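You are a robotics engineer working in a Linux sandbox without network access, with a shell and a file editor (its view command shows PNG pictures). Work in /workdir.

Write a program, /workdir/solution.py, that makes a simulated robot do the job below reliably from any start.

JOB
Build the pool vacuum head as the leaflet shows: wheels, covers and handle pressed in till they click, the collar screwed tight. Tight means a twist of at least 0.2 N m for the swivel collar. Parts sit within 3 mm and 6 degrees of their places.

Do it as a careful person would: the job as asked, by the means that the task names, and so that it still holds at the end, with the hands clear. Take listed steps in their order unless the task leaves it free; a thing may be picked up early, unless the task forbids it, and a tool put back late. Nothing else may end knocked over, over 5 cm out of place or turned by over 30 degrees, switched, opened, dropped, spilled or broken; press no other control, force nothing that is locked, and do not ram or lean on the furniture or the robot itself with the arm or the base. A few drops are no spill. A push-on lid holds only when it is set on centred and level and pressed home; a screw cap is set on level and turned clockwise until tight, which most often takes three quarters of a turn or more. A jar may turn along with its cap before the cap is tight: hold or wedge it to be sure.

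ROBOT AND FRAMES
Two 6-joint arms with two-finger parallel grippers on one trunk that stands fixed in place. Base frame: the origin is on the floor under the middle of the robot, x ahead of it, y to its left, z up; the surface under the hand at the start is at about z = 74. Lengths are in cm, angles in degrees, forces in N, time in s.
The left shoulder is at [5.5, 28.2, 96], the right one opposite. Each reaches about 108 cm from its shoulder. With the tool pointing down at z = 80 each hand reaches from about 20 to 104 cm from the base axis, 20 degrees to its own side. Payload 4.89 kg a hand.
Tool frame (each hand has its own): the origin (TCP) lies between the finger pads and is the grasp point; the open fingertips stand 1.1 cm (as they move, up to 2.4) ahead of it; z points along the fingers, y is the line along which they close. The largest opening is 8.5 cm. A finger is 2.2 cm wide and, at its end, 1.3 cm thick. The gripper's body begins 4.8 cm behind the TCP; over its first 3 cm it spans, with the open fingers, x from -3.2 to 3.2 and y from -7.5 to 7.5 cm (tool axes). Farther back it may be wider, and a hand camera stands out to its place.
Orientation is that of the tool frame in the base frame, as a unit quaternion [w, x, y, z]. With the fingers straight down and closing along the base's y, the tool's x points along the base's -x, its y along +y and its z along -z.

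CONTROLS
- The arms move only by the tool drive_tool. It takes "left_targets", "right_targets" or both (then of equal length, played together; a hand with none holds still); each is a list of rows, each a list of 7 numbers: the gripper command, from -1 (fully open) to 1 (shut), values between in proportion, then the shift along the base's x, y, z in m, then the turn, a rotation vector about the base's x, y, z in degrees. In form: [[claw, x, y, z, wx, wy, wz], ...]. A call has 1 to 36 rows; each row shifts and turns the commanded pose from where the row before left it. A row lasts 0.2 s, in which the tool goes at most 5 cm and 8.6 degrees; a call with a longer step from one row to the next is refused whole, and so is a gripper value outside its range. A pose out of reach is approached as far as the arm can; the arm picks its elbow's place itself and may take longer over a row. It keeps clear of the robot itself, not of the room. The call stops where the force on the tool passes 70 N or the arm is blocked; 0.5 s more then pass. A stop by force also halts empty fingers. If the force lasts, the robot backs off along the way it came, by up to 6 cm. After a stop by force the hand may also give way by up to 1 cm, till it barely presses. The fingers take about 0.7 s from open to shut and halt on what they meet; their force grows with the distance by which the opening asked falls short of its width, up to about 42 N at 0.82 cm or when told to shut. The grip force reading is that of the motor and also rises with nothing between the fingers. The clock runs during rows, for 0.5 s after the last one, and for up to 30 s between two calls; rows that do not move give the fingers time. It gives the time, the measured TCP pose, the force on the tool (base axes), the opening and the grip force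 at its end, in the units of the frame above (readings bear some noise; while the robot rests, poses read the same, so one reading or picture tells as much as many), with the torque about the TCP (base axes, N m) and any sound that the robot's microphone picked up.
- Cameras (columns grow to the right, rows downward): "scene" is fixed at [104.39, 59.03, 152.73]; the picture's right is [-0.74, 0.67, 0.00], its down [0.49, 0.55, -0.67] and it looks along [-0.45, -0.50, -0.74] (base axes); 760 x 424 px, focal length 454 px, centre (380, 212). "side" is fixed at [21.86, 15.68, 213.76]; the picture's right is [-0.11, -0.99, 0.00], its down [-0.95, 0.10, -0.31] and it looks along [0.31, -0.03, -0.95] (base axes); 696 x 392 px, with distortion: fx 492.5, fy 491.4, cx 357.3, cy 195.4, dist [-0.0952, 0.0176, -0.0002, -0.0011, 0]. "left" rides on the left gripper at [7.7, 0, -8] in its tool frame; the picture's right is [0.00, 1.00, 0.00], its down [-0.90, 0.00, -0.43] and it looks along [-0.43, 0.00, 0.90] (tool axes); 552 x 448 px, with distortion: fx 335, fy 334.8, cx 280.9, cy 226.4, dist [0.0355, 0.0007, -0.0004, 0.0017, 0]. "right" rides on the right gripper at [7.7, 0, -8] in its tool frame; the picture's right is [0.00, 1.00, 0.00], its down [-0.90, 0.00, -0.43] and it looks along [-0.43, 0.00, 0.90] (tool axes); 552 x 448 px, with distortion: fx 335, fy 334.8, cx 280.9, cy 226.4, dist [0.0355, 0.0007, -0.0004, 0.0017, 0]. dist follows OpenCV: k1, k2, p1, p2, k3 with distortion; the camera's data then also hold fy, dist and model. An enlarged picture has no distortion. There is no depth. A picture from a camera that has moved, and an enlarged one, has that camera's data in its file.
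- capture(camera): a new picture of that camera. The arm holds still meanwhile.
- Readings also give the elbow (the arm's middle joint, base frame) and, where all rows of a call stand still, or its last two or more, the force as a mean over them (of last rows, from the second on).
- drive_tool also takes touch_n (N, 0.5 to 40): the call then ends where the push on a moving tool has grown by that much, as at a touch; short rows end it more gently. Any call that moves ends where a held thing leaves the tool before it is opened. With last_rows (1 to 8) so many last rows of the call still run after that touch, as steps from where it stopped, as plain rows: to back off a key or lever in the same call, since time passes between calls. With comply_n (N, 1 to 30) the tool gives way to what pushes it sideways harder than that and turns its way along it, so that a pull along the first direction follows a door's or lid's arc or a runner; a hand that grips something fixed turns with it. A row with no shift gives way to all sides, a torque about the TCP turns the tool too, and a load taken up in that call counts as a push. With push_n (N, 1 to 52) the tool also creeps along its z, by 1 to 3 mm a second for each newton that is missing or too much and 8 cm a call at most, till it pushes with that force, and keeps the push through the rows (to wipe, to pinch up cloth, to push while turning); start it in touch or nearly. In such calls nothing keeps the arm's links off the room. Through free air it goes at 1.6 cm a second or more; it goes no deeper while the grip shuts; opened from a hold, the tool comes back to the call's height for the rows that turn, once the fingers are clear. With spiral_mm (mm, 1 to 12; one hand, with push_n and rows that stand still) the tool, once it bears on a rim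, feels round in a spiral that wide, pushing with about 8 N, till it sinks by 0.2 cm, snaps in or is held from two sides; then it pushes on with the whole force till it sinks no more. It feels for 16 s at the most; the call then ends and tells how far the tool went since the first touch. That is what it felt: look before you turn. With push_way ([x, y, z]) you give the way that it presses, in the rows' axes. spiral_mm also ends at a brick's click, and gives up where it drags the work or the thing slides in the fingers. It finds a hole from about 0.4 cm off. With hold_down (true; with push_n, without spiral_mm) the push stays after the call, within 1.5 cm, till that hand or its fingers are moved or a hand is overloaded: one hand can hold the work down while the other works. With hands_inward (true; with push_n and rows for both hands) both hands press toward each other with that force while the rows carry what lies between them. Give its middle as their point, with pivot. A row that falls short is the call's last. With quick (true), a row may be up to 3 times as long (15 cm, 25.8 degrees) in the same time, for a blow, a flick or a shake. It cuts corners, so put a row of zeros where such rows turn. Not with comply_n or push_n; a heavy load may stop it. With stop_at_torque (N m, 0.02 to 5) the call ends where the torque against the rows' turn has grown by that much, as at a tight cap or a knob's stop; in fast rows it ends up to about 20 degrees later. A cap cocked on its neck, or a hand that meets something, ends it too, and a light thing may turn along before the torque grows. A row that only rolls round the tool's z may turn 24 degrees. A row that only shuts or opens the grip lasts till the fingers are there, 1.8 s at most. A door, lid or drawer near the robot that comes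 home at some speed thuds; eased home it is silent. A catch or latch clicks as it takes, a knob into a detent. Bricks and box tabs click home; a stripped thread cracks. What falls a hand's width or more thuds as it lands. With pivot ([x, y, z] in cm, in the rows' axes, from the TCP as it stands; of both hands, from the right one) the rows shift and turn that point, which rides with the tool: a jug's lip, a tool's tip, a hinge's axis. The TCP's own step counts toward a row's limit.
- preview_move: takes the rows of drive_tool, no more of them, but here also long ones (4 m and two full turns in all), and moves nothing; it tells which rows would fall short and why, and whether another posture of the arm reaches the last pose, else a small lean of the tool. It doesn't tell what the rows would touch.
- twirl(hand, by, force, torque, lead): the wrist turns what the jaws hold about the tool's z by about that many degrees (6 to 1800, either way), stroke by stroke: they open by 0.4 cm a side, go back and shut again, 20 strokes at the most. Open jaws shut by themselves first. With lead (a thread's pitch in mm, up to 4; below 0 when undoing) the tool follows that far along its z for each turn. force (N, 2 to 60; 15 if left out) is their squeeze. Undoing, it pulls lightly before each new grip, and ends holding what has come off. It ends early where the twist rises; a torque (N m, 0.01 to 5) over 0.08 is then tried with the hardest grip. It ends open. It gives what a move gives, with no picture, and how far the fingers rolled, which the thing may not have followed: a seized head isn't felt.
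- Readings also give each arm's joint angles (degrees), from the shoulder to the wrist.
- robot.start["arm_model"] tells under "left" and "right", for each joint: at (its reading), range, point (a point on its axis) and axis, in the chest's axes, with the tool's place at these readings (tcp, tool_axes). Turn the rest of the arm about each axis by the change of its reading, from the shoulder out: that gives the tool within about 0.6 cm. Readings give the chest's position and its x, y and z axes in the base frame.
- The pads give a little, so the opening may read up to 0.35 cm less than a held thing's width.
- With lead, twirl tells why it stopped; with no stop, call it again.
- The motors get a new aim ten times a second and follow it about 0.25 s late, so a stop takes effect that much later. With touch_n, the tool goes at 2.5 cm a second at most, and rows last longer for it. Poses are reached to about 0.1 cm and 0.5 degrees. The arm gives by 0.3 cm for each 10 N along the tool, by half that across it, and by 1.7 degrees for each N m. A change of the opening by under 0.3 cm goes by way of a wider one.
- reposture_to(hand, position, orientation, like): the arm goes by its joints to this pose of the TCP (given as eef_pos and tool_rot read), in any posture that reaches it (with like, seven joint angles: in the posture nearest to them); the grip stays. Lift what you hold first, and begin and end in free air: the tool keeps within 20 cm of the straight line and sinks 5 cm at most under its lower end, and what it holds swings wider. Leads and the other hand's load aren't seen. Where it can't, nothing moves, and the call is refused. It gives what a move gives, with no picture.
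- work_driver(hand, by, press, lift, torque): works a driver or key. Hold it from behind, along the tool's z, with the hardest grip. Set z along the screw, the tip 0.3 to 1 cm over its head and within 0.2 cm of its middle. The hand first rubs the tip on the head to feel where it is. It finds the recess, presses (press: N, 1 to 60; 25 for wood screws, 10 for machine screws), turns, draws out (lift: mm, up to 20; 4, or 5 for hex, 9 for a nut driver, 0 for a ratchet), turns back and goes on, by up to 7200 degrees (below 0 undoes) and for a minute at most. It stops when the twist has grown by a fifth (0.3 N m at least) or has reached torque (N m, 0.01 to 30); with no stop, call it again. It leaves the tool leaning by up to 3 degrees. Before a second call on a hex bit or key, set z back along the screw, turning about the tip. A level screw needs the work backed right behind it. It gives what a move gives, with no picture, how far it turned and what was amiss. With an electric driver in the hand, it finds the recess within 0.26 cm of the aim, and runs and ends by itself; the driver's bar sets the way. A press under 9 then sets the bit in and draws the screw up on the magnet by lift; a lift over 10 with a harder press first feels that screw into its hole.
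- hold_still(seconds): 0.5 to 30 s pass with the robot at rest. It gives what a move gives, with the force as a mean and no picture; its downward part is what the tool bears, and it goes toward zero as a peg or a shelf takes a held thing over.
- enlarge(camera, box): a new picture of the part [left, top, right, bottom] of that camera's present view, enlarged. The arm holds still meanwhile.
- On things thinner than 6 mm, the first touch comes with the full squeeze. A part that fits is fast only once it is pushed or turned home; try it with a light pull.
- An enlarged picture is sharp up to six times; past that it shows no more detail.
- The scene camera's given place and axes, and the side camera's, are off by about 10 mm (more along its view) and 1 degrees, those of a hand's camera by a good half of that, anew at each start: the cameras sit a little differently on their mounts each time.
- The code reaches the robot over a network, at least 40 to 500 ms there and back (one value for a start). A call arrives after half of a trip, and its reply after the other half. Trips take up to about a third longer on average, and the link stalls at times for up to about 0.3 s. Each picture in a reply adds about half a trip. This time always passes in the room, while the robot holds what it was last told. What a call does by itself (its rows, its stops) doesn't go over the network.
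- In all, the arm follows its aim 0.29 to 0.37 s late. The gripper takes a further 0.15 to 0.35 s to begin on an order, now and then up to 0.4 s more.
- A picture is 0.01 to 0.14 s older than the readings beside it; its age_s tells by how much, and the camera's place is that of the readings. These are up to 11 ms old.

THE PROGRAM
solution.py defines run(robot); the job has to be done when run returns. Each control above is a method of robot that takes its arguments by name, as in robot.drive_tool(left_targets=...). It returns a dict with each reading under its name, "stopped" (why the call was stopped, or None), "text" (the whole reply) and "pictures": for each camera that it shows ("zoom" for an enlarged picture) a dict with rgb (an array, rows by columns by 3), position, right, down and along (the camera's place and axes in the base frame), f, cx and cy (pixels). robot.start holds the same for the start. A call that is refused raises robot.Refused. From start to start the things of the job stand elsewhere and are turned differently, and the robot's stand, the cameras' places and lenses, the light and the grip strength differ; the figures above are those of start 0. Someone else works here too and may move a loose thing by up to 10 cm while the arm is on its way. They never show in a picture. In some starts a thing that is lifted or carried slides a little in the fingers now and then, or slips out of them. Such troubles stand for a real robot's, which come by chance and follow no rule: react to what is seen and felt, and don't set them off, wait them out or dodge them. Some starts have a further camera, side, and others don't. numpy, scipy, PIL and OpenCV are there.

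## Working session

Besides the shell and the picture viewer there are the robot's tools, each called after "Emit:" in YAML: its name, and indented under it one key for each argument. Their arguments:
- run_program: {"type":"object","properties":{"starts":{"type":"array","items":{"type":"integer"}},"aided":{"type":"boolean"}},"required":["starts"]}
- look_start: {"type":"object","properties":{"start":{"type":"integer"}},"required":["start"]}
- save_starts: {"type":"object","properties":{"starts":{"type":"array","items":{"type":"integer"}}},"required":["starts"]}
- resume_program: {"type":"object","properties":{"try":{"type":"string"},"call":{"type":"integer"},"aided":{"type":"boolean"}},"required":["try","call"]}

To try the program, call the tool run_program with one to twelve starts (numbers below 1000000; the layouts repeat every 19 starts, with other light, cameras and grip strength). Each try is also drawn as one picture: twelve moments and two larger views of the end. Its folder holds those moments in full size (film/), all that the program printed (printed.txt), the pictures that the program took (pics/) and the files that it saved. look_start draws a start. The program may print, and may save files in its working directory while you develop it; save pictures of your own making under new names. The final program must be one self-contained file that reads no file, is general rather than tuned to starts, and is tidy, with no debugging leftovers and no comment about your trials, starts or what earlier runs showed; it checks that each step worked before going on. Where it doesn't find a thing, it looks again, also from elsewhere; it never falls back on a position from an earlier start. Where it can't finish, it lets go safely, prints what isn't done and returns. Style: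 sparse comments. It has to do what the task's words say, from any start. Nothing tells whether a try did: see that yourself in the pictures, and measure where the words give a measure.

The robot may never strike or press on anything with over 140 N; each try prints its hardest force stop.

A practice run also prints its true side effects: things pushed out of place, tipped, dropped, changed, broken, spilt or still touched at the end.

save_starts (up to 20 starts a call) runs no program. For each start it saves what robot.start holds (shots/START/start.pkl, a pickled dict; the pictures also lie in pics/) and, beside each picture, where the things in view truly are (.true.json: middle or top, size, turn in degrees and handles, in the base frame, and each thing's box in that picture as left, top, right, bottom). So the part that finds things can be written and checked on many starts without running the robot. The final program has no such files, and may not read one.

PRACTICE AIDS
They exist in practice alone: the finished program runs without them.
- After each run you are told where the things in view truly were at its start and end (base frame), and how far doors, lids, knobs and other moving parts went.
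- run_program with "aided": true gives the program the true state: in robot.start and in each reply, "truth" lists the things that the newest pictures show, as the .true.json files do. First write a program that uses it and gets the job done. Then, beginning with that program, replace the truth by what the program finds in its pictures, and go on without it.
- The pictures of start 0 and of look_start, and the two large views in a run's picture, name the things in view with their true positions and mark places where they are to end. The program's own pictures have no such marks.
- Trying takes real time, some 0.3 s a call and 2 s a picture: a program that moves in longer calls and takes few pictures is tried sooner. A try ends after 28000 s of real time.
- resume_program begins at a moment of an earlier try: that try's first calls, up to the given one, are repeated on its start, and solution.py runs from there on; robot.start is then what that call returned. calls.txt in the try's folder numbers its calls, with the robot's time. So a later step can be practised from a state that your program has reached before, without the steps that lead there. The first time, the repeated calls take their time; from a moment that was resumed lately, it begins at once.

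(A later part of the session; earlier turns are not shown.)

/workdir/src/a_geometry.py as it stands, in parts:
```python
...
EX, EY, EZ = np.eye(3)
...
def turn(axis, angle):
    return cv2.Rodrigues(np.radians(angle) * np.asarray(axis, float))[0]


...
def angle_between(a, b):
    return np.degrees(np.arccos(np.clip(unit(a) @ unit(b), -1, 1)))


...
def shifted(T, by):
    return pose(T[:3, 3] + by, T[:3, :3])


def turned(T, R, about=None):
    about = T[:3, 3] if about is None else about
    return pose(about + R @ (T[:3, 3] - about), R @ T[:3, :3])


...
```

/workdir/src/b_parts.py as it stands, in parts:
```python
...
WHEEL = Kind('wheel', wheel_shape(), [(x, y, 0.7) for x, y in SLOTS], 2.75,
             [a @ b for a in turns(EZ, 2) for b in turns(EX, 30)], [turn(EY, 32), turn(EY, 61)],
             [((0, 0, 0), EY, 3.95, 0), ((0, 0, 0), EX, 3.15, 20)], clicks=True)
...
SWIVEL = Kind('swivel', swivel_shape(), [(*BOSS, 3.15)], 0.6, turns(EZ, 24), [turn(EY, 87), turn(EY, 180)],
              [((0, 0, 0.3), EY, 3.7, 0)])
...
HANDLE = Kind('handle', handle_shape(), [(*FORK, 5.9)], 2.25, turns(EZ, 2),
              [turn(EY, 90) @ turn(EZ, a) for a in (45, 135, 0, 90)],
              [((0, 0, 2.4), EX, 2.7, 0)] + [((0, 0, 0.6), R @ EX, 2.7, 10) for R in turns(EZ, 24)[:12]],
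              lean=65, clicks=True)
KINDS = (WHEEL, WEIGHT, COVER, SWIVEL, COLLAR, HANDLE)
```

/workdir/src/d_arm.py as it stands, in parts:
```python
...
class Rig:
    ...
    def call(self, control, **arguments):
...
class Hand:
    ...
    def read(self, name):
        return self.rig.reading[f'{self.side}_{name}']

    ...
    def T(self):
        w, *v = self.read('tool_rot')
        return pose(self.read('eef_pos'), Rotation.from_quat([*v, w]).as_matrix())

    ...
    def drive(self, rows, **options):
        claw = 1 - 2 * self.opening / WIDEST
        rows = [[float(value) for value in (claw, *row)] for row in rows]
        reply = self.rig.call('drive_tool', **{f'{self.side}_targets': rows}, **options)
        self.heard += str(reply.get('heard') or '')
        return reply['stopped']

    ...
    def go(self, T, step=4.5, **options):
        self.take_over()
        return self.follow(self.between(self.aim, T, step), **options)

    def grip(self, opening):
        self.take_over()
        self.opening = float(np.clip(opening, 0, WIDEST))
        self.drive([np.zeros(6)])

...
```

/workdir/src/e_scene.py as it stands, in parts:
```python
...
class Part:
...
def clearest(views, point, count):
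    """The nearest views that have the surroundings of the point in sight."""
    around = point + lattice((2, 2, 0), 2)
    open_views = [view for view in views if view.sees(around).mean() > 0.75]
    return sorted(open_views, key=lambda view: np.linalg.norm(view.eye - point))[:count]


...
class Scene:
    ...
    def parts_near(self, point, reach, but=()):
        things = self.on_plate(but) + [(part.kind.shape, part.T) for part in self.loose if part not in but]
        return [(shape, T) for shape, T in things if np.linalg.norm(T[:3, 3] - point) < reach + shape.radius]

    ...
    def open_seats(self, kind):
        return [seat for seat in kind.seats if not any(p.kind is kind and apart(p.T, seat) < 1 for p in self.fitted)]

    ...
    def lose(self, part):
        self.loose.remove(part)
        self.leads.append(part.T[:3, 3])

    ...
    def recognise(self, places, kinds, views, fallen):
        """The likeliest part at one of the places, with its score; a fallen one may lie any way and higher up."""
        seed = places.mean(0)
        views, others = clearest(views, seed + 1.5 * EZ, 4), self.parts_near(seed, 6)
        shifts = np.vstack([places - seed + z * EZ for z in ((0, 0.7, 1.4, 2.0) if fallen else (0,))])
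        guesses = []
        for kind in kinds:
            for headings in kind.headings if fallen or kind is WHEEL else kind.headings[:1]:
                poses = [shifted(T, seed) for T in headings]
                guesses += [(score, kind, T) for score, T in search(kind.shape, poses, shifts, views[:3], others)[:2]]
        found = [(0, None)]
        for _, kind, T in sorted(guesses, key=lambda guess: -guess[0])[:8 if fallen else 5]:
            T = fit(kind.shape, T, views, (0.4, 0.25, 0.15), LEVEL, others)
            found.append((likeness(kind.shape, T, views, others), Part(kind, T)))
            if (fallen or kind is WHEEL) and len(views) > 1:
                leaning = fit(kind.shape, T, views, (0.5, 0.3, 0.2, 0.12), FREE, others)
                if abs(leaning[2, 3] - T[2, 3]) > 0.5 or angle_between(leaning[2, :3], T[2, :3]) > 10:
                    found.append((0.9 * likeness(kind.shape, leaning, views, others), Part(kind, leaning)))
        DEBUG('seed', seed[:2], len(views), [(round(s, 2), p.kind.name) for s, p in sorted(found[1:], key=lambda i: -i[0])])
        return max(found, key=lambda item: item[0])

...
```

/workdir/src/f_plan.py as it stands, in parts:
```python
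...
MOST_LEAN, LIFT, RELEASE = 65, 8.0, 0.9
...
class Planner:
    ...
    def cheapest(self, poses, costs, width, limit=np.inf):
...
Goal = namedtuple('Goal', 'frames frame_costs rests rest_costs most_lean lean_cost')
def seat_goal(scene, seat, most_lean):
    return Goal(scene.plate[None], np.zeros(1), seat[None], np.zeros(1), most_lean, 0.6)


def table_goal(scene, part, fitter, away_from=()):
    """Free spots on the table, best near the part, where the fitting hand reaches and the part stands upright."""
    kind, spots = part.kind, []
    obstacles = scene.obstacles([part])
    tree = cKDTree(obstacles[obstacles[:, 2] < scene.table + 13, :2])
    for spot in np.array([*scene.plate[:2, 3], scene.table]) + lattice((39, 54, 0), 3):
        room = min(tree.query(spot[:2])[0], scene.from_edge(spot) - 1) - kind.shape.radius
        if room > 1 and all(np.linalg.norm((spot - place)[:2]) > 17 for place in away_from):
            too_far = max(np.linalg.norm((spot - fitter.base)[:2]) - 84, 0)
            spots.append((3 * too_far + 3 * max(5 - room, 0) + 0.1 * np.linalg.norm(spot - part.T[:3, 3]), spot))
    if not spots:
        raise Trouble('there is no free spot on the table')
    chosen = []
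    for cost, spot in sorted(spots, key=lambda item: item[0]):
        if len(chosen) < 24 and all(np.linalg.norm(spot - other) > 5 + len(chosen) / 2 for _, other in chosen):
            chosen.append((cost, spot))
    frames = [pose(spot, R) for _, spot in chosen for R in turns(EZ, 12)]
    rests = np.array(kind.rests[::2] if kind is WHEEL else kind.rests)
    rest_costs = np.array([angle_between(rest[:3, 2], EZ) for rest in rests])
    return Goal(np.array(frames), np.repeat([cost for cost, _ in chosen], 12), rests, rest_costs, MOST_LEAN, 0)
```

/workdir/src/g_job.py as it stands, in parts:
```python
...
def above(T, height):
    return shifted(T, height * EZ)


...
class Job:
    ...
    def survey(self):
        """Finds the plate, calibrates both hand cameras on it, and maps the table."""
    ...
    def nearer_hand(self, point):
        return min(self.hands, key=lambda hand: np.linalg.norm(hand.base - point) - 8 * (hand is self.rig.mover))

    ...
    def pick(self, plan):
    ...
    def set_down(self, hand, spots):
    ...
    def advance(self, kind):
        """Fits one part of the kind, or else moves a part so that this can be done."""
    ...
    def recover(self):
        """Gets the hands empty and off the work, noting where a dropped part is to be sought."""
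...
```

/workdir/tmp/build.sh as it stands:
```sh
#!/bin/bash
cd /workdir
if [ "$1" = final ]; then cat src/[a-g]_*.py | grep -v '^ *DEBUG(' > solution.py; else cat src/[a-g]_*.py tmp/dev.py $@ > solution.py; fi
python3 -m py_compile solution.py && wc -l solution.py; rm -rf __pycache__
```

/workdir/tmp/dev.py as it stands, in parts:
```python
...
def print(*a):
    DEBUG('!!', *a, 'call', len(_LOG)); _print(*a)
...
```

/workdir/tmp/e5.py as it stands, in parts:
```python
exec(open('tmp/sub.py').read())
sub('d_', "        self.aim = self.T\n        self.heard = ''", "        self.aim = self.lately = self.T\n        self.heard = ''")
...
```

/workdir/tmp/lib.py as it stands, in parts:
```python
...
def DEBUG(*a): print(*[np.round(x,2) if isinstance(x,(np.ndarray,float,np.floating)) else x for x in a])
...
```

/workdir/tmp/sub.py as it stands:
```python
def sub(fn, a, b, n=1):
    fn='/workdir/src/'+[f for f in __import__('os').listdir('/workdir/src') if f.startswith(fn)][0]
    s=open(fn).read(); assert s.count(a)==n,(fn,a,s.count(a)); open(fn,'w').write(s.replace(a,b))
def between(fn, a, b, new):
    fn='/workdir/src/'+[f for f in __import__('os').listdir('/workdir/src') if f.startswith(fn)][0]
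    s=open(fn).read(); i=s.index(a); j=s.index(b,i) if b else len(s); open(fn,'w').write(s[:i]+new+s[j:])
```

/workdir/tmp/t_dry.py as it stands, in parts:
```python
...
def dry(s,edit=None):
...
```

```bash
cd /workdir; for s in 9 14 17 15; do echo "=== $s"; grep -v '^  plate\|^  held\|^  lowered\|^  press\|^  gap\|^  seated\|^  refine\|^calib\|^fixture' runs/014_start$s/debug.txt | cut -c1-170 | awk '/DROP/{f=1} f' | grep -v "^seed.*\[(0\.[01]" | head -42; done
```

```text
=== 9
DROP wheel at [80.23  0.25 83.98] [([65.4, 38.5, 76.0], -96.0, 0), ([78.4, 1.0, 77.4], 15.0, 93), ([63.0, 16.7, 76.0], 126.0, 0), ([91.8, -7.6, 76.0], 83.0, 0)]
seed [78.54  0.81] 3 [(0.58, 'wheel'), (0.58, 'wheel'), (0.47, 'wheel'), (0.45, 'wheel'), (0.28, 'wheel'), (0.23, 'wheel'), (0.18, 'wheel'), (0.18, 'wheel')]
!! wheel: there is no way to take hold of it call 54
!! wheel: there is no way to take hold of it call 54
!! wheel: there is no way to take hold of it call 54
!! wheel: there is no way to take hold of it call 54
!! wheel: there is no way to take hold of it call 54
!! wheel: there is no way to take hold of it call 54
weight right [ 70.68 -48.27  74.95] cost 7.2 lean 0.0 0.03 t 118.0 call 54
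DROP weight at [ 72.26 -24.6   83.21] [([76.1, -25.5, 74.9], -40.0, 90), ([80.8, -42.7, 74.9], -37.0, 0), ([63.0, -39.8, 74.9], 109.0, 0), ([89.6, -28.5, 74.9], -17.0, 0)
seed [ 85.34 -22.27] 3 [(0.21, 'weight'), (0.14, 'weight'), (0.12, 'weight'), (0.12, 'weight'), (0.11, 'weight'), (0.06, 'weight'), (0.04, 'weight')]
seed [ 75.56 -25.93] 3 [(0.75, 'weight'), (0.74, 'weight'), (0.18, 'weight'), (0.18, 'weight')]
weight right [ 89.58 -28.6   74.95] cost 5.64 lean 0.0 0.03 t 184.0 call 71
weight right [ 63.08 -39.83  74.95] cost 10.78 lean 0.0 0.0 t 218.1 call 88
weight right [ 80.79 -42.76  74.95] cost 4.82 lean 0.0 0.0 t 244.9 call 100
relay collar right [ 69.15 -24.08  74.96] [ 69.46 -41.1   74.96] call 112
DROP collar at [ 69.2  -27.48  82.52] [([69.4, -28.6, 74.9], -99.0, 0)]
seed [ 69.27 -28.6 ] 3 [(0.68, 'collar'), (0.33, 'collar'), (0.14, 'collar'), (0.12, 'collar')]
weight right [ 76.13 -25.46  74.95] cost 22.14 lean 0.0 0.0 t 302.0 call 128
cover right [ 79.64 -23.34  75.2 ] cost 3.78 lean 0.0 0.0 t 333.0 call 140
!! cover: it is not where it was call 142
seed [ 82.25 -22.62] 3 [(0.76, 'cover'), (0.76, 'cover'), (0.49, 'cover'), (0.19, 'cover'), (0.16, 'cover'), (0.15, 'cover')]
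cover right [ 82.56 -22.66  75.2 ] cost 2.4 lean 0.0 0.0 t 350.0 call 149
DROP cover at [77.67 -0.3  85.1 ] [([78.2, -2.7, 77.8], 81.0, 32), ([98.2, -24.2, 75.1], 5.0, 0)]
seed [65.05 13.62] 1 [(0.23, 'cover'), (0.19, 'cover'), (0.18, 'cover'), (0.17, 'cover'), (0.12, 'cover'), (0.06, 'cover')]
seed [68.65 28.22] 1 [(0.3, 'cover'), (0.29, 'cover'), (0.24, 'cover'), (0.17, 'cover'), (0.14, 'cover'), (0.11, 'cover')]
seed [76.23 -2.21] 1 [(0.28, 'cover'), (0.23, 'cover'), (0.23, 'cover'), (0.19, 'cover'), (0.18, 'cover'), (0.14, 'cover')]
seed [81.47 -3.34] 1 [(0.2, 'cover'), (0.17, 'cover'), (0.14, 'cover'), (0.14, 'cover'), (0.14, 'cover'), (0.12, 'cover')]
seed [66.45 27.02] 1 [(0.23, 'cover'), (0.11, 'cover'), (0.05, 'cover'), (0.04, 'cover'), (0.0, 'cover'), (0.0, 'cover')]
seed [78.68 -4.02] 2 [(0.2, 'cover'), (0.17, 'cover'), (0.16, 'cover'), (0.15, 'cover'), (0.13, 'cover'), (0.11, 'cover'), (0.11, 'cover'), (0.09, 'cover')]
cover right [ 98.26 -24.28  75.2 ] cost 20.89 lean 10.0 10.0 t 456.6 call 196
!! cover: the fingers did not close on it call 202
seed [ 98.3  -15.75] 3 [(0.71, 'cover'), (0.71, 'cover'), (0.47, 'cover'), (0.47, 'cover'), (0.18, 'cover'), (0.12, 'cover'), (0.11, 'cover')]
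cover right [ 98.92 -15.41  75.2 ] cost 33.2 lean 20.0 20.0 t 485.8 call 210
seed [75.64 14.11] 2 [(0.3, 'cover'), (0.3, 'cover'), (0.25, 'cover'), (0.25, 'cover'), (0.23, 'cover'), (0.2, 'cover'), (0.17, 'cover'), (0.15, 'cover')]
seed [65.11 13.51] 1 [(0.24, 'cover'), (0.21, 'cover'), (0.12, 'cover'), (0.08, 'cover'), (0.08, 'cover'), (0.03, 'cover')]
seed [66.35 27.18] 1 [(0.2, 'cover'), (0.19, 'cover'), (0.12, 'cover'), (0.07, 'cover'), (0.07, 'cover'), (0.06, 'cover')]
seed [62.3  30.97] 1 [(0.3, 'cover'), (0.29, 'cover'), (0.26, 'cover'), (0.12, 'cover'), (0.12, 'cover'), (0.03, 'cover')]
seed [69.59 28.33] 1 [(0.29, 'cover'), (0.19, 'cover'), (0.14, 'cover'), (0.08, 'cover'), (0.01, 'cover'), (0.0, 'cover')]
seed [76.28 -2.33] 1 [(0.29, 'cover'), (0.23, 'cover'), (0.21, 'cover'), (0.16, 'cover'), (0.15, 'cover'), (0.14, 'cover')]
!! , line 1358, in find_missing
    doubts = scene.find_parts(views, place, 18, True)
=== 14
DROP wheel at [ 73.76 -24.1   84.08] [([93.1, 16.7, 76.0], -159.0, 0), ([85.6, 2.1, 76.0], 0.0, 0), ([72.7, -35.4, 75.5], 123.0, 62), ([90.9, 27.7, 76.0], -109.0, 0)]
seed [ 72.63 -35.4 ] 2 [(0.59, 'wheel'), (0.54, 'wheel'), (0.25, 'wheel'), (0.24, 'wheel'), (0.19, 'wheel'), (0.16, 'wheel')]
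wheel right [85.65  2.18 75.97] cost 11.12 lean 12.0 0.04 t 105.7 call 53
relocate 0.74 [73.82 -8.55 75.35] -95.01
relay weight right [ 67.07 -35.39  74.87] [ 70.79 -62.52  74.87] call 69
DROP weight at [ 69.56 -55.91  82.51] [([69.4, -53.7, 74.9], 127.0, 0), ([87.5, -49.6, 74.9], -109.0, 0), ([85.5, -40.4, 74.9], -15.0, 0), ([60.8, -13.7, 74.9], -92.0, 0)
seed [ 69.37 -53.76] 3 [(0.66, 'weight'), (0.66, 'weight'), (0.19, 'weight'), (0.12, 'weight'), (0.08, 'weight')]
wheel right [ 72.91 -35.6   75.47] cost 37.78 lean 51.0 10.0 t 178.8 call 85
wheel left [90.81 27.78 75.97] cost 9.84 lean 0.0 0.0 t 213.6 call 98
wheel left [93.09 16.82 75.97] cost 10.3 lean 12.0 0.0 t 243.2 call 111
weight right [ 60.74 -13.7   74.87] cost 7.12 lean 0.0 0.0 t 269.3 call 123
weight right [ 87.5  -49.6   74.87] cost 8.2 lean 0.0 0.0 t 296.9 call 136
weight right [ 85.47 -40.43  74.87] cost 5.21 lean 0.0 0.0 t 323.0 call 148
relay cover right [ 66.7  -47.29  75.12] [ 82.85 -41.63  75.12] call 160
DROP cover at [ 76.36 -43.85  82.62] [([79.5, -53.6, 75.1], 152.0, 0), ([74.5, -41.0, 75.1], 38.0, 0)]
seed [ 74.42 -41.02] 3 [(0.76, 'cover'), (0.76, 'cover'), (0.49, 'cover'), (0.26, 'cover'), (0.15, 'cover'), (0.1, 'cover')]
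weight right [ 69.43 -53.68  74.87] cost 9.72 lean 0.0 0.0 t 379.1 call 176
!! weight: the weight does not sit right call 193
weight right [ 71.97 -16.79  76.27] cost 8.01 lean 0.0 0.0 t 412.0 call 193
cover right [ 79.47 -53.63  75.12] cost 2.35 lean 0.0 0.0 t 432.3 call 205
cover right [ 74.47 -40.95  75.12] cost 2.65 lean 0.0 0.0 t 457.0 call 217
swivel right [62.99 10.05 75.97] cost 0.08 lean 0.0 0.0 t 480.5 call 229
DROP swivel at [68.83  2.02 83.32] [([61.6, 2.1, 76.0], 41.0, 93)]
seed [61.64  2.02] 3 [(0.32, 'swivel'), (0.32, 'swivel'), (0.16, 'swivel'), (0.13, 'swivel'), (0.11, 'swivel')]
seed [61.64  2.02] 3 [(0.44, 'swivel'), (0.35, 'swivel'), (0.16, 'swivel'), (0.16, 'swivel')]
relay swivel right [61.32  2.07 76.13] [ 70.85 -35.63  75.97] call 251
swivel right [ 70.85 -35.63  75.97] cost 0.15 lean 0.0 0.0 t 546.6 call 262
!! swivel: the right hand did not get through: stopped in row 8 (right hand): the call 268
seed [ 70.33 -35.14] 3 [(0.68, 'swivel'), (0.38, 'swivel'), (0.24, 'swivel'), (0.17, 'swivel'), (0.15, 'swivel')]
swivel right [ 71.19 -35.07  76.05] cost 0.2 lean 0.13 0.0 t 574.4 call 276
collar right [ 89.34 -28.71  74.88] cost 4.08 lean 0.0 0.0 t 595.9 call 288
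DROP collar at [ 81.95 -17.36  85.04] [([82.5, -18.3, 75.8], 88.0, 18)]
seed [ 82.41 -18.18] 3 [(0.39, 'collar'), (0.3, 'collar'), (0.15, 'collar'), (0.11, 'collar')]
collar right [ 82.4  -18.23  75.58] cost 1.5 lean 0.0 0.0 t 624.9 call 304
tighten right t 655.5 call 318
  holding [-0.07  0.11 -0.01] [-5.3, 0.7, 14.7] 25.0
  twirl the twist at the wrist rose to the torque asked for 893.0  [76.41 -9.01 78.28] 7.33
  collar [0.58 0.6  0.61 0.61 0.59 0.56 0.52 0.49 0.45 0.41 0.39 0.37 0.36 0.36 0.35 0.36 0.37 0.37 0.36 0.36 0.36] 1.2
handle left [92.02  5.89 79.87] cost 27.41 lean 10.0 10.0 t 762.1 call 332
DROP handle at [76.89 -2.78 88.58] [([71.0, -9.1, 76.9], -28.0, 91)]
seed [70.2  -9.83] 2 [(0.35, 'handle'), (0.32, 'handle'), (0.32, 'handle'), (0.31, 'handle'), (0.29, 'handle'), (0.27, 'handle'), (0.26, 'handle'), (0.24, 'handle'), (0.2
seed [ 69.93 -10.56] 3 [(0.44, 'handle'), (0.37, 'handle'), (0.34, 'handle'), (0.31, 'handle'), (0.3, 'handle'), (0.3, 'handle'), (0.29, 'handle'), (0.28, 'handle'), (0.2
=== 17
DROP wheel at [47.16 -3.9  83.97] [([80.9, -18.9, 75.5], -14.0, 87), ([78.9, 14.1, 76.0], -64.0, 0), ([64.4, -3.1, 76.0], -103.0, 0), ([77.8, 8.0, 76.0], -174.0, 0)]
!! , line 1358, in find_missing
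    doubts = scene.find_parts(views, place, 18, True)
  File "solution.py", line 988, in find_parts
    score, part = self.recognise(places[::len(places) // 400 + 1], self.missing(), views, fallen)
                  ~~~~~~~~~~~~~~^^^^^^^^^^^^^^^^^^^^^^^^^^^^^^^^^^^^^^^^^^^^^^^^^^^^^^^^^^^^^^^^^
  File "solution.py", line 959, in recognise
    found.append((likeness(kind.shape, T, views, others), Part(kind, T)))
                  ~~~~~~~~^^^^^^^^^^^^^^^^^^^^^^^^^^^^^^
  File "solution.py", line 821, in likeness
    inside, outside = (np.r_[np.concatenate(flags), 0].mean() for flags in (inside, outside))
    ^^^^^^^^^^^^^^^
  File "solution.py", line 821, in <genexpr>
    inside, outside = (np.r_[np.concatenate(flags), 0].mean() for flags in (inside, outside))
                             ~~~~~~~~~~~~~~^^^^^^^
ValueError: need at least one array to concatenate
 call 59
=== 15
DROP wheel at [68.34 -6.23 83.93] [([82.1, 13.5, 76.0], -175.0, 0), ([71.5, 37.4, 76.0], 1.0, 0), ([67.6, -6.9, 76.0], 130.0, 90), ([46.5, 9.7, 76.0], -32.0, 0)]
seed [67.68 -6.76] 3 [(0.53, 'wheel'), (0.53, 'wheel'), (0.27, 'wheel'), (0.25, 'wheel'), (0.25, 'wheel'), (0.24, 'wheel'), (0.19, 'wheel'), (0.19, 'wheel')]
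wheel right [46.55  9.69 75.97] cost 4.92 lean 0.0 0.06 t 108.8 call 53
wheel right [67.73 -6.88 75.97] cost 6.95 lean 0.0 0.0 t 134.8 call 65
wheel left [82.28 13.61 75.97] cost 8.43 lean 0.0 0.0 t 160.2 call 77
wheel left [71.56 37.52 75.97] cost 5.33 lean 0.0 0.0 t 191.4 call 90
weight left [ 71.05 -10.03  74.87] cost 6.09 lean 0.0 0.0 t 219.3 call 102
DROP weight at [61.12  1.73 83.16] [([53.0, -33.9, 74.9], -157.0, 0), ([52.2, -26.0, 74.9], 57.0, 0), ([86.3, -14.1, 74.9], 97.0, 0), ([56.8, 6.3, 76.6], 92.0, 67)]
seed [57.08  6.53] 3 [(0.74, 'weight'), (0.74, 'weight'), (0.37, 'weight'), (0.25, 'weight'), (0.18, 'weight'), (0.11, 'weight')]
weight left [56.9   6.33 76.56] cost 12.75 lean 19.03 0.0 t 250.3 call 118
weight left [ 52.21 -26.01  74.87] cost 8.49 lean 0.0 0.0 t 273.2 call 130
weight right [ 86.39 -14.16  74.87] cost 7.1 lean 0.0 0.0 t 298.2 call 142
weight right [ 53.03 -33.97  74.87] cost 9.01 lean 0.0 0.0 t 327.4 call 155
cover right [ 80.49 -23.66  75.12] cost 2.64 lean 0.0 0.0 t 351.9 call 167
DROP cover at [68.3  -7.29 82.59] [([66.7, -26.5, 75.1], -174.0, 0), ([68.6, -8.3, 75.9], -14.0, 13)]
seed [68.53 -8.15] 3 [(0.77, 'cover'), (0.77, 'cover'), (0.53, 'cover'), (0.45, 'cover'), (0.33, 'cover'), (0.29, 'cover'), (0.17, 'cover'), (0.17, 'cover'), (0.09, 'cove
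cover right [ 66.75 -26.51  75.12] cost 2.33 lean 0.0 0.0 t 382.0 call 183
cover right [68.6  -8.26 75.94] cost 7.14 lean 12.47 0.0 t 406.4 call 195
swivel left [84.52 23.28 75.97] cost 3.01 lean 0.0 0.0 t 431.7 call 207
DROP swivel at [70.22  8.17 83.37] [([69.7, 7.6, 76.0], -172.0, 0)]
seed [69.75  7.73] 3 [(0.61, 'swivel'), (0.34, 'swivel'), (0.3, 'swivel'), (0.26, 'swivel')]
swivel left [69.79  7.65 75.97] cost 0.07 lean 0.0 0.0 t 467.1 call 224
collar left [71.99 14.73 74.88] cost 4.02 lean 0.0 0.0 t 489.5 call 236
DROP collar at [64.51  3.62 85.03] [([64.4, 3.4, 76.3], -34.0, 0)]
seed [64.81  3.18] 3 [(0.6, 'collar'), (0.27, 'collar'), (0.1, 'collar'), (0.1, 'collar')]
collar left [64.53  3.42 76.28] cost 2.24 lean 0.0 0.0 t 520.0 call 252
tighten left t 546.0 call 264
  holding [-0.04 -0.08 -0.03] [-5.5, -2.6, 15.6] 25.0
  twirl the twist at the wrist rose to the torque asked for 894.0  [60.52 -1.9  78.51] 7.3
  collar [0.49 0.51 0.52 0.54 0.54 0.53 0.49 0.47 0.45 0.41 0.39 0.37 0.35 0.35 0.35 0.36 0.36 0.34 0.35 0.35 0.33] 1.3
handle left [51.94 35.16 79.87] cost 4.25 lean 0.0 0.0 t 654.5 call 278
DROP handle at [52.58 11.48 90.26] [([40.0, 12.9, 1.3], -74.0, 90)]
seed [52.45  6.43] 3 [(0.2, 'handle'), (0.15, 'handle'), (0.14, 'handle'), (0.12, 'handle'), (0.11, 'handle'), (0.11, 'handle'), (0.1, 'handle'), (0.07, 'handle'), (0.06,
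!! handle: none is to be seen call 322
!! handle: none is to be seen call 352
!! handle: none is to be seen call 382
!! Not done: fitting the handle call 383
```

```bash
cd /workdir; cat tmp/t_dry.py; cat tmp/st.py; cat tmp/calls.py; python3 tmp/calls.py 014_start14 266 268 | cut -c1-600
```

```text
__name__='x'; exec(open('tmp/t_plan.py').read())
_LOG=[]
def dry(s,edit=None):
    global DEBUG
    DEBUG=lambda *a:0
    sc,H=scene_of(s); rb=Rb(); rb.start=start(s); j=Job(rb); j.hands=H; j.rig=H[0].rig; j.scene=sc; out=[]; t=time.time()
    if edit: edit(sc)
    def pick(p): sc.loose.remove(p.part); j.cur=p; j.rig.mover=p.hand
    def mount(p,seat): pick(p); sc.fitted.append(Part(p.part.kind,seat)); out.append(f'{p.part.kind.name[:3]} '+say(p))
    def set_down(h,spots):
        p=j.cur; _,T=Planner(sc,h).placing(p.part.kind,p.grasp,p.width,spots)
        out.append(f'RELAY {p.part.kind.name} {p.part.T[:2,3].round()}->{T[:3,3].round(1)} '+say(p)); sc.loose.append(Part(p.part.kind,T))
    j.pick,j.mount,j.set_down=pick,mount,set_down; j.find_missing=lambda k:0
    for kind in KINDS:
        for _ in range(len(kind.seats)+5):
            if sc.open_seats(kind) and any(p.kind is kind for p in sc.loose):
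                try: j.advance(kind)
                except Trouble as e: out.append(f'TROUBLE {kind.name} {e}'); break
    print(s,' | '.join(o for o in out if 'lean 0/0' not in o or 'RELAY' in o),'LEFT',[p.kind.name for p in sc.loose],f'{time.time()-t:.0f}s',flush=True)
if sys.argv[0].endswith('t_dry.py'):
    for s in map(int,sys.argv[1:]): dry(s)
import pickle,sys,numpy as np
np.set_printoptions(suppress=True,precision=2,linewidth=200)
st=pickle.load(open(f'runs/{sys.argv[1]}/state.pkl','rb'))
print('plate',st['plate'][:3,3],np.degrees(np.arctan2(st['plate'][1,0],st['plate'][0,0])))
for n,T in st['loose']: print('loose',n,T[:3,3],'x',T[:3,0],'z',T[:3,2])
print([n for n,T in st['fitted']])
import pickle,sys,numpy as np
run,a,b=sys.argv[1],int(sys.argv[2]),int(sys.argv[3])
log=pickle.load(open(f'/workdir/runs/{run}/log.pkl','rb'))
for i,(n,k,r) in list(enumerate(log))[a:b+1]:
    s='left' if 'left_targets' in k or k.get('hand')=='left' or k.get('camera')=='left' else 'right'
    if 'refused' in r: print(i,n,r); continue
    if 'left_eef_pos' not in r: print(i,n,k,[(t['name'].split()[-1],t['centre'],t['yaw'],t['tilt']) for t in r.get('truth') or [] if len(sys.argv)>4 and t['name'].split()[-1] in sys.argv[4]]); continue
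    rows=np.array(k.get(s+'_targets',[[0]*7]))
    print(i,n[:5],s[0],len(rows),'claw %.2f'%rows[0,0],'d',(100*rows[:,1:4].sum(0)).round(1),{x:y for x,y in k.items() if 'targets' not in x} or '','t',r['t'],r[s+'_eef_pos'],'F',r[s+'_ft_force'],'gap',r[s+'_finger_gap'],r.get('heard') or '',(r['stopped'] or '')[:110])
266 drive r 1 claw 1.00 d [0. 0. 0.]  t 556.1 [70.76, -35.52, 77.31] F [-1.1, 0.0, -0.2] gap 3.64  
267 drive r 11 claw 1.00 d [ 5.7 26.6  4.7]  t 558.4 [73.46, -22.15, 83.26] F [-0.1, 0.1, -0.5] gap 0.0  stopped in row 8 (right hand): the held thing left the tool; the commanded pose is now the measured one
268 drive r 1 claw -0.08 d [0. 0. 0.]  t 560.1 [73.4, -22.44, 83.27] F [-0.5, -0.4, -0.1] gap 4.65  
```

```bash
cd /workdir; cat > tmp/t_lie.py <<'E'
import sys
src=open('tmp/t_dry.py').read().split("if sys.argv[0]")[0]; exec(src)
name,rest=sys.argv[1],int(sys.argv[2])
for s in map(int,sys.argv[3:]):
  for yaw in (0,70,140,210,280):
    def edit(sc):
        kind=KN[name]
        for k in KINDS[:KINDS.index(kind)]:
            for seat in k.seats: sc.fitted.append(Part(k,seat))
        sc.loose=[p for p in sc.loose if KINDS.index(p.kind)>=KINDS.index(kind)]
        p=[p for p in sc.loose if p.kind is kind][0]
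        p.T=shifted(turned(kind.rests[rest],turn(EZ,yaw)),np.array([*p.T[:2,3],sc.table]))
    print('yaw',yaw,end=' '); dry(s,edit)
E
for s in 2 6 9 15; do python3 tmp/t_lie.py swivel 1 $s > tmp/o_$s.txt 2>&1 & done; wait; cat tmp/o_{2,6,9,15}.txt | cut -c1-420; nproc
```

```text
yaw 0 2 RELAY swivel [94.  0.]->[ 67.9 -27.1  76.2] l c111 w3.7 lean 20/13 | RELAY swivel [ 68. -27.]->[ 76.9 -42.1  76. ] r c40 w3.7 lean 57/30 LEFT [] 2s
yaw 70 2 RELAY swivel [94.  0.]->[ 79.9 -30.1  76.2] r c114 w3.7 lean 20/13 | RELAY swivel [ 80. -30.]->[ 88.9 -45.1  76.2] r c91 w3.7 lean 3/3 | RELAY swivel [ 89. -45.]->[ 79.9 -30.1  76.2] r c91 w3.7 lean 3/3 | RELAY swivel [ 80. -30.]->[ 88.9 -45.1  76.2] r c91 w3.7 lean 3/3 | RELAY swivel [ 89. -45.]->[ 79.9 -30.1  76.2] r c91 w3.7 lean 3/3 | RELAY swivel [ 80. -30.]->[ 88.9 -45.1  76.2] r c91 w3.7 lean 3/3 LEFT
yaw 140 2 RELAY swivel [94.  0.]->[ 73.9 -30.1  76. ] r c46 w3.7 lean 31/60 LEFT [] 1s
yaw 210 2 RELAY swivel [94.  0.]->[ 73.9 -30.1  76. ] r c45 w3.7 lean 37/50 LEFT [] 2s
yaw 280 2 RELAY swivel [94.  0.]->[ 73.9 -30.1  76. ] r c53 w3.7 lean 31/60 LEFT [] 1s
yaw 0 6 RELAY swivel [92.  6.]->[ 87.7 -30.7  76.2] r c116 w3.7 lean 23/23 | RELAY swivel [ 88. -31.]->[ 72.7 -39.7  76.2] r c91 w3.7 lean 3/3 | RELAY swivel [ 73. -40.]->[ 87.7 -30.7  76. ] r c37 w3.7 lean 47/40 | col r c18 w5.85 lean 10/10 LEFT [] 3s
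yaw 70 6 RELAY swivel [92.  6.]->[ 72.7 -33.7  76. ] l c49 w3.7 lean 49/40 | col r c18 w5.85 lean 10/10 LEFT [] 2s
yaw 140 6 RELAY swivel [92.  6.]->[ 72.7 -33.7  76. ] l c46 w3.7 lean 37/50 | col r c18 w5.85 lean 10/10 LEFT [] 2s
yaw 210 6 RELAY swivel [92.  6.]->[ 87.7 -30.7  76. ] r c45 w3.7 lean 27/60 | col r c18 w5.85 lean 10/10 LEFT [] 3s
yaw 280 6 RELAY swivel [92.  6.]->[ 87.7 -30.7  76. ] r c48 w3.7 lean 31/60 | col r c18 w5.85 lean 10/10 LEFT [] 1s
yaw 0 9 RELAY swivel [94.  7.]->[87.4 39.9 76.2] l c106 w3.7 lean 13/13 | RELAY swivel [87. 40.]->[72.4 48.9 76.2] l c91 w3.7 lean 3/3 | RELAY swivel [72. 49.]->[87.4 39.9 76. ] l c37 w3.7 lean 47/40 LEFT [] 3s
yaw 70 9 RELAY swivel [94.  7.]->[72.4 39.9 76. ] l c47 w3.7 lean 31/60 LEFT [] 2s
yaw 140 9 RELAY swivel [94.  7.]->[72.4 39.9 76. ] l c42 w3.7 lean 37/50 LEFT [] 1s
yaw 210 9 RELAY swivel [94.  7.]->[72.4 39.9 76. ] l c42 w3.7 lean 37/50 LEFT [] 1s
yaw 280 9 RELAY swivel [94.  7.]->[87.4 39.9 76.2] l c103 w3.7 lean 15/3 | RELAY swivel [87. 40.]->[72.4 48.9 76.2] l c91 w3.7 lean 3/3 | RELAY swivel [72. 49.]->[87.4 39.9 76. ] l c37 w3.7 lean 47/40 LEFT [] 3s
yaw 0 15 RELAY swivel [84. 23.]->[76.   4.  76.2] l c95 w3.7 lean 3/3 | RELAY swivel [76.  4.]->[ 76.  -14.   76.2] l c91 w3.7 lean 3/3 | RELAY swivel [ 76. -14.]->[76.   4.  76.2] l c91 w3.7 lean 3/3 | RELAY swivel [76.  4.]->[ 76.  -14.   76.2] l c91 w3.7 lean 3/3 | RELAY swivel [ 76. -14.]->[76.   4.  76.2] l c91 w3.7 lean 3/3 | RELAY swivel [76.  4.]->[ 76.  -14.   76.2] l c91 w3.7 lean 3/3 LEFT ['swivel'] 5s
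yaw 70 15 RELAY swivel [84. 23.]->[76.  4. 76.] l c41 w3.7 lean 57/30 LEFT [] 1s
yaw 140 15 RELAY swivel [84. 23.]->[76.  4. 76.] l c41 w3.7 lean 37/50 LEFT [] 2s
yaw 210 15 RELAY swivel [84. 23.]->[79. -2. 76.] l c41 w3.7 lean 27/60 LEFT [] 2s
yaw 280 15 RELAY swivel [84. 23.]->[79. -2. 76.] l c43 w3.7 lean 27/60 LEFT [] 1s
2
```

```bash
cd /workdir; cat > tmp/e.py <<'E'
exec(open('tmp/sub.py').read())
sub('f','''    """Free spots on the table, best near the part, where the fitting hand reaches and the part stands upright."""''',
'''    """Free spots on the table: best near the part, in the fitter's reach, and upright or with its top toward him."""''')
sub('f','''    rests = np.array(kind.rests[::2] if kind is WHEEL else kind.rests)
    rest_costs = np.array([angle_between(rest[:3, 2], EZ) for rest in rests])
    return Goal(np.array(frames), np.repeat([cost for cost, _ in chosen], 12), rests, rest_costs, MOST_LEAN, 0)''',
'''    frame_costs = np.repeat([cost for cost, _ in chosen], 12)
    if part.T[2, 2] < 0.9:
        frame_costs += [0.1 * angle_between(T[:2, 0], (fitter.base - T[:3, 3])[:2]) for T in frames]
    rests = np.array(kind.rests[::2] if kind is WHEEL else kind.rests)
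    rest_costs = np.array([angle_between(rest[:3, 2], EZ) for rest in rests])
    return Goal(np.array(frames), frame_costs, rests, rest_costs, MOST_LEAN, 0)''')
sub('e','''        views, others = clearest(views, seed + 1.5 * EZ, 4), self.parts_near(seed, 6)
''','''        views, others = clearest(views, seed + 1.5 * EZ, 4), self.parts_near(seed, 6)
        if not views:
            return 0, None
''')
E
python3 tmp/e.py; sed -i 's/toward him/toward it/' src/f_plan.py
for s in 2 15; do python3 tmp/t_lie.py swivel 1 $s > tmp/o_$s.txt 2>&1 & done; wait; cat tmp/o_{2,15}.txt | cut -c1-320; for s in 2 15; do python3 tmp/t_lie.py handle 1 $s > tmp/o_$s.txt 2>&1 & done; wait; cat tmp/o_{2,15}.txt | cut -c1-320;  for s in 2 15; do python3 tmp/t_lie.py cover 2 $s > tmp/o_$s.txt 2>&1 & done; wait; cat tmp/o_{2,15}.txt | cut -c1-320
```

```text
yaw 0 2 RELAY swivel [94.  0.]->[ 79.9 -30.1  76.2] r c115 w3.7 lean 20/13 | RELAY swivel [ 80. -30.]->[ 70.9 -45.1  76. ] r c37 w3.7 lean 37/50 LEFT [] 1s
yaw 70 2 RELAY swivel [94.  0.]->[ 67.9 -36.1  76. ] l c61 w3.7 lean 31/60 LEFT [] 1s
yaw 140 2 RELAY swivel [94.  0.]->[ 73.9 -30.1  76. ] r c47 w3.7 lean 31/60 LEFT [] 1s
yaw 210 2 RELAY swivel [94.  0.]->[ 73.9 -30.1  76. ] r c46 w3.7 lean 37/50 LEFT [] 1s
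yaw 280 2 RELAY swivel [94.  0.]->[ 73.9 -30.1  76. ] r c54 w3.7 lean 31/60 LEFT [] 0s
yaw 0 15 RELAY swivel [84. 23.]->[76.   4.  76.2] l c97 w3.7 lean 3/3 | RELAY swivel [76.  4.]->[ 76. -14.  76.] l c39 w3.7 lean 27/60 LEFT [] 1s
yaw 70 15 RELAY swivel [84. 23.]->[76.  4. 76.] l c41 w3.7 lean 57/30 LEFT [] 0s
yaw 140 15 RELAY swivel [84. 23.]->[79. -2. 76.] l c42 w3.7 lean 37/50 LEFT [] 1s
yaw 210 15 RELAY swivel [84. 23.]->[79. -2. 76.] l c42 w3.7 lean 27/60 LEFT [] 0s
yaw 280 15 RELAY swivel [84. 23.]->[79. -2. 76.] l c43 w3.7 lean 27/60 LEFT [] 0s
yaw 0 2 han l c84 w2.7 lean 40/50 LEFT [] 0s
yaw 70 2 han l c85 w2.7 lean 40/50 LEFT [] 0s
yaw 140 2 han l c84 w2.7 lean 40/50 LEFT [] 0s
yaw 210 2 han l c84 w2.7 lean 40/50 LEFT [] 0s
yaw 280 2 han l c85 w2.7 lean 40/50 LEFT [] 0s
yaw 0 15 han l c84 w2.7 lean 40/50 LEFT [] 0s
yaw 70 15 han l c85 w2.7 lean 40/50 LEFT [] 0s
yaw 140 15 han l c84 w2.7 lean 40/50 LEFT [] 0s
yaw 210 15 han l c84 w2.7 lean 40/50 LEFT [] 0s
yaw 280 15 han l c85 w2.7 lean 40/50 LEFT [] 0s
yaw 0 2 RELAY cover [ 80. -31.]->[ 70.9 -51.1  76.8] r c137 w5.6 lean 40/50 | RELAY cover [ 71. -51.]->[ 70.9 -33.1  75.2] r c47 w5.6 lean 50/40 | swi r c31 w3.7 lean 20/20 LEFT [] 1s
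yaw 70 2 RELAY cover [ 80. -31.]->[ 70.9 -51.1  76.8] r c137 w5.6 lean 40/50 | RELAY cover [ 71. -51.]->[ 70.9 -33.1  75.2] r c47 w5.6 lean 50/40 | swi r c31 w3.7 lean 20/20 LEFT [] 1s
yaw 140 2 RELAY cover [ 80. -31.]->[ 70.9 -51.1  76.8] r c138 w5.6 lean 40/50 | RELAY cover [ 71. -51.]->[ 70.9 -33.1  75.2] r c47 w5.6 lean 50/40 | swi r c31 w3.7 lean 20/20 LEFT [] 1s
yaw 210 2 RELAY cover [ 80. -31.]->[ 70.9 -51.1  76.8] r c137 w5.6 lean 40/50 | RELAY cover [ 71. -51.]->[ 70.9 -33.1  75.2] r c47 w5.6 lean 50/40 | swi r c31 w3.7 lean 20/20 LEFT [] 1s
yaw 280 2 RELAY cover [ 80. -31.]->[ 70.9 -51.1  76.8] r c137 w5.6 lean 40/50 | RELAY cover [ 71. -51.]->[ 70.9 -33.1  75.2] r c47 w5.6 lean 50/40 | swi r c31 w3.7 lean 20/20 LEFT [] 1s
yaw 0 15 RELAY cover [ 67. -26.]->[ 67.  -44.   76.8] r c136 w5.6 lean 30/60 | RELAY cover [ 67. -44.]->[ 58.  -29.   75.2] r c47 w5.6 lean 50/40 LEFT [] 1s
yaw 70 15 RELAY cover [ 67. -26.]->[ 67.  -44.   76.8] r c136 w5.6 lean 40/50 | RELAY cover [ 67. -44.]->[ 58.  -29.   75.2] r c47 w5.6 lean 50/40 LEFT [] 1s
yaw 140 15 RELAY cover [ 67. -26.]->[ 67.  -44.   76.8] r c137 w5.6 lean 40/50 | RELAY cover [ 67. -44.]->[ 58.  -29.   75.2] r c47 w5.6 lean 50/40 LEFT [] 1s
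yaw 210 15 RELAY cover [ 67. -26.]->[ 67.  -44.   76.8] r c136 w5.6 lean 40/50 | RELAY cover [ 67. -44.]->[ 58.  -29.   75.2] r c47 w5.6 lean 50/40 LEFT [] 1s
yaw 280 15 RELAY cover [ 67. -26.]->[ 67.  -44.   76.8] r c136 w5.6 lean 40/50 | RELAY cover [ 67. -44.]->[ 58.  -29.   75.2] r c47 w5.6 lean 50/40 LEFT [] 1s
```

```bash
cd /workdir; cat > tmp/ex9.py <<'E'
_RNG = np.random.default_rng(int(_time.time() * 1e3) % 2 ** 31)
def topple(self, kind, rest):
    sc = self.scene; part = [p for p in sc.loose if p.kind is kind][0]
    hand = self.nearer_hand(part.T[:3, 3])
    if kind is HANDLE:
        plan = self.cheapest([part], lambda _: seat_goal(sc, kind.seats[0], 65)); hand = plan.hand
        self.pick(plan); a = _RNG.uniform(0, 360)
        hand.go(turned(above(hand.aim, _RNG.uniform(2, 6)), turn(turn(EZ, a) @ EX, 8)), 2)
        hand.grip(hand.width + 2); hand.drive([np.zeros(6)] * 5); hand.grip(0)
    else:
        g = table_goal(sc, part, hand, [part.T[:3, 3]])
        g = g._replace(rests=np.array([kind.rests[rest]]), rest_costs=np.zeros(1), frame_costs=g.frame_costs + _RNG.uniform(0, 30, len(g.frames)))
        plan = self.cheapest([part], lambda _: g); self.pick(plan); self.set_down(plan.hand, g)
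        sc.lose(sc.loose[-1])
    r = self.rig.call('capture', camera='scene')
    DEBUG('DROP', kind.name, [(t['centre'], t['yaw'], t['tilt']) for t in r.get('truth') or [] if t['name'].endswith(kind.name)])
def build(self):
    self.survey()
    for kind in (SWIVEL, HANDLE):
        try: topple(self, kind, 1)
        except Trouble as t: print('topple', t)
        self.recover()
        for _ in range(7):
            if self.scene.open_seats(kind):
                try: self.advance(kind)
                except Trouble as trouble:
                    print(f'{kind.name}: {str(trouble)[:70]}'); self.recover()
Job.build = build
E
tmp/build.sh tmp/ex9.py
```

```text
1796 solution.py
```

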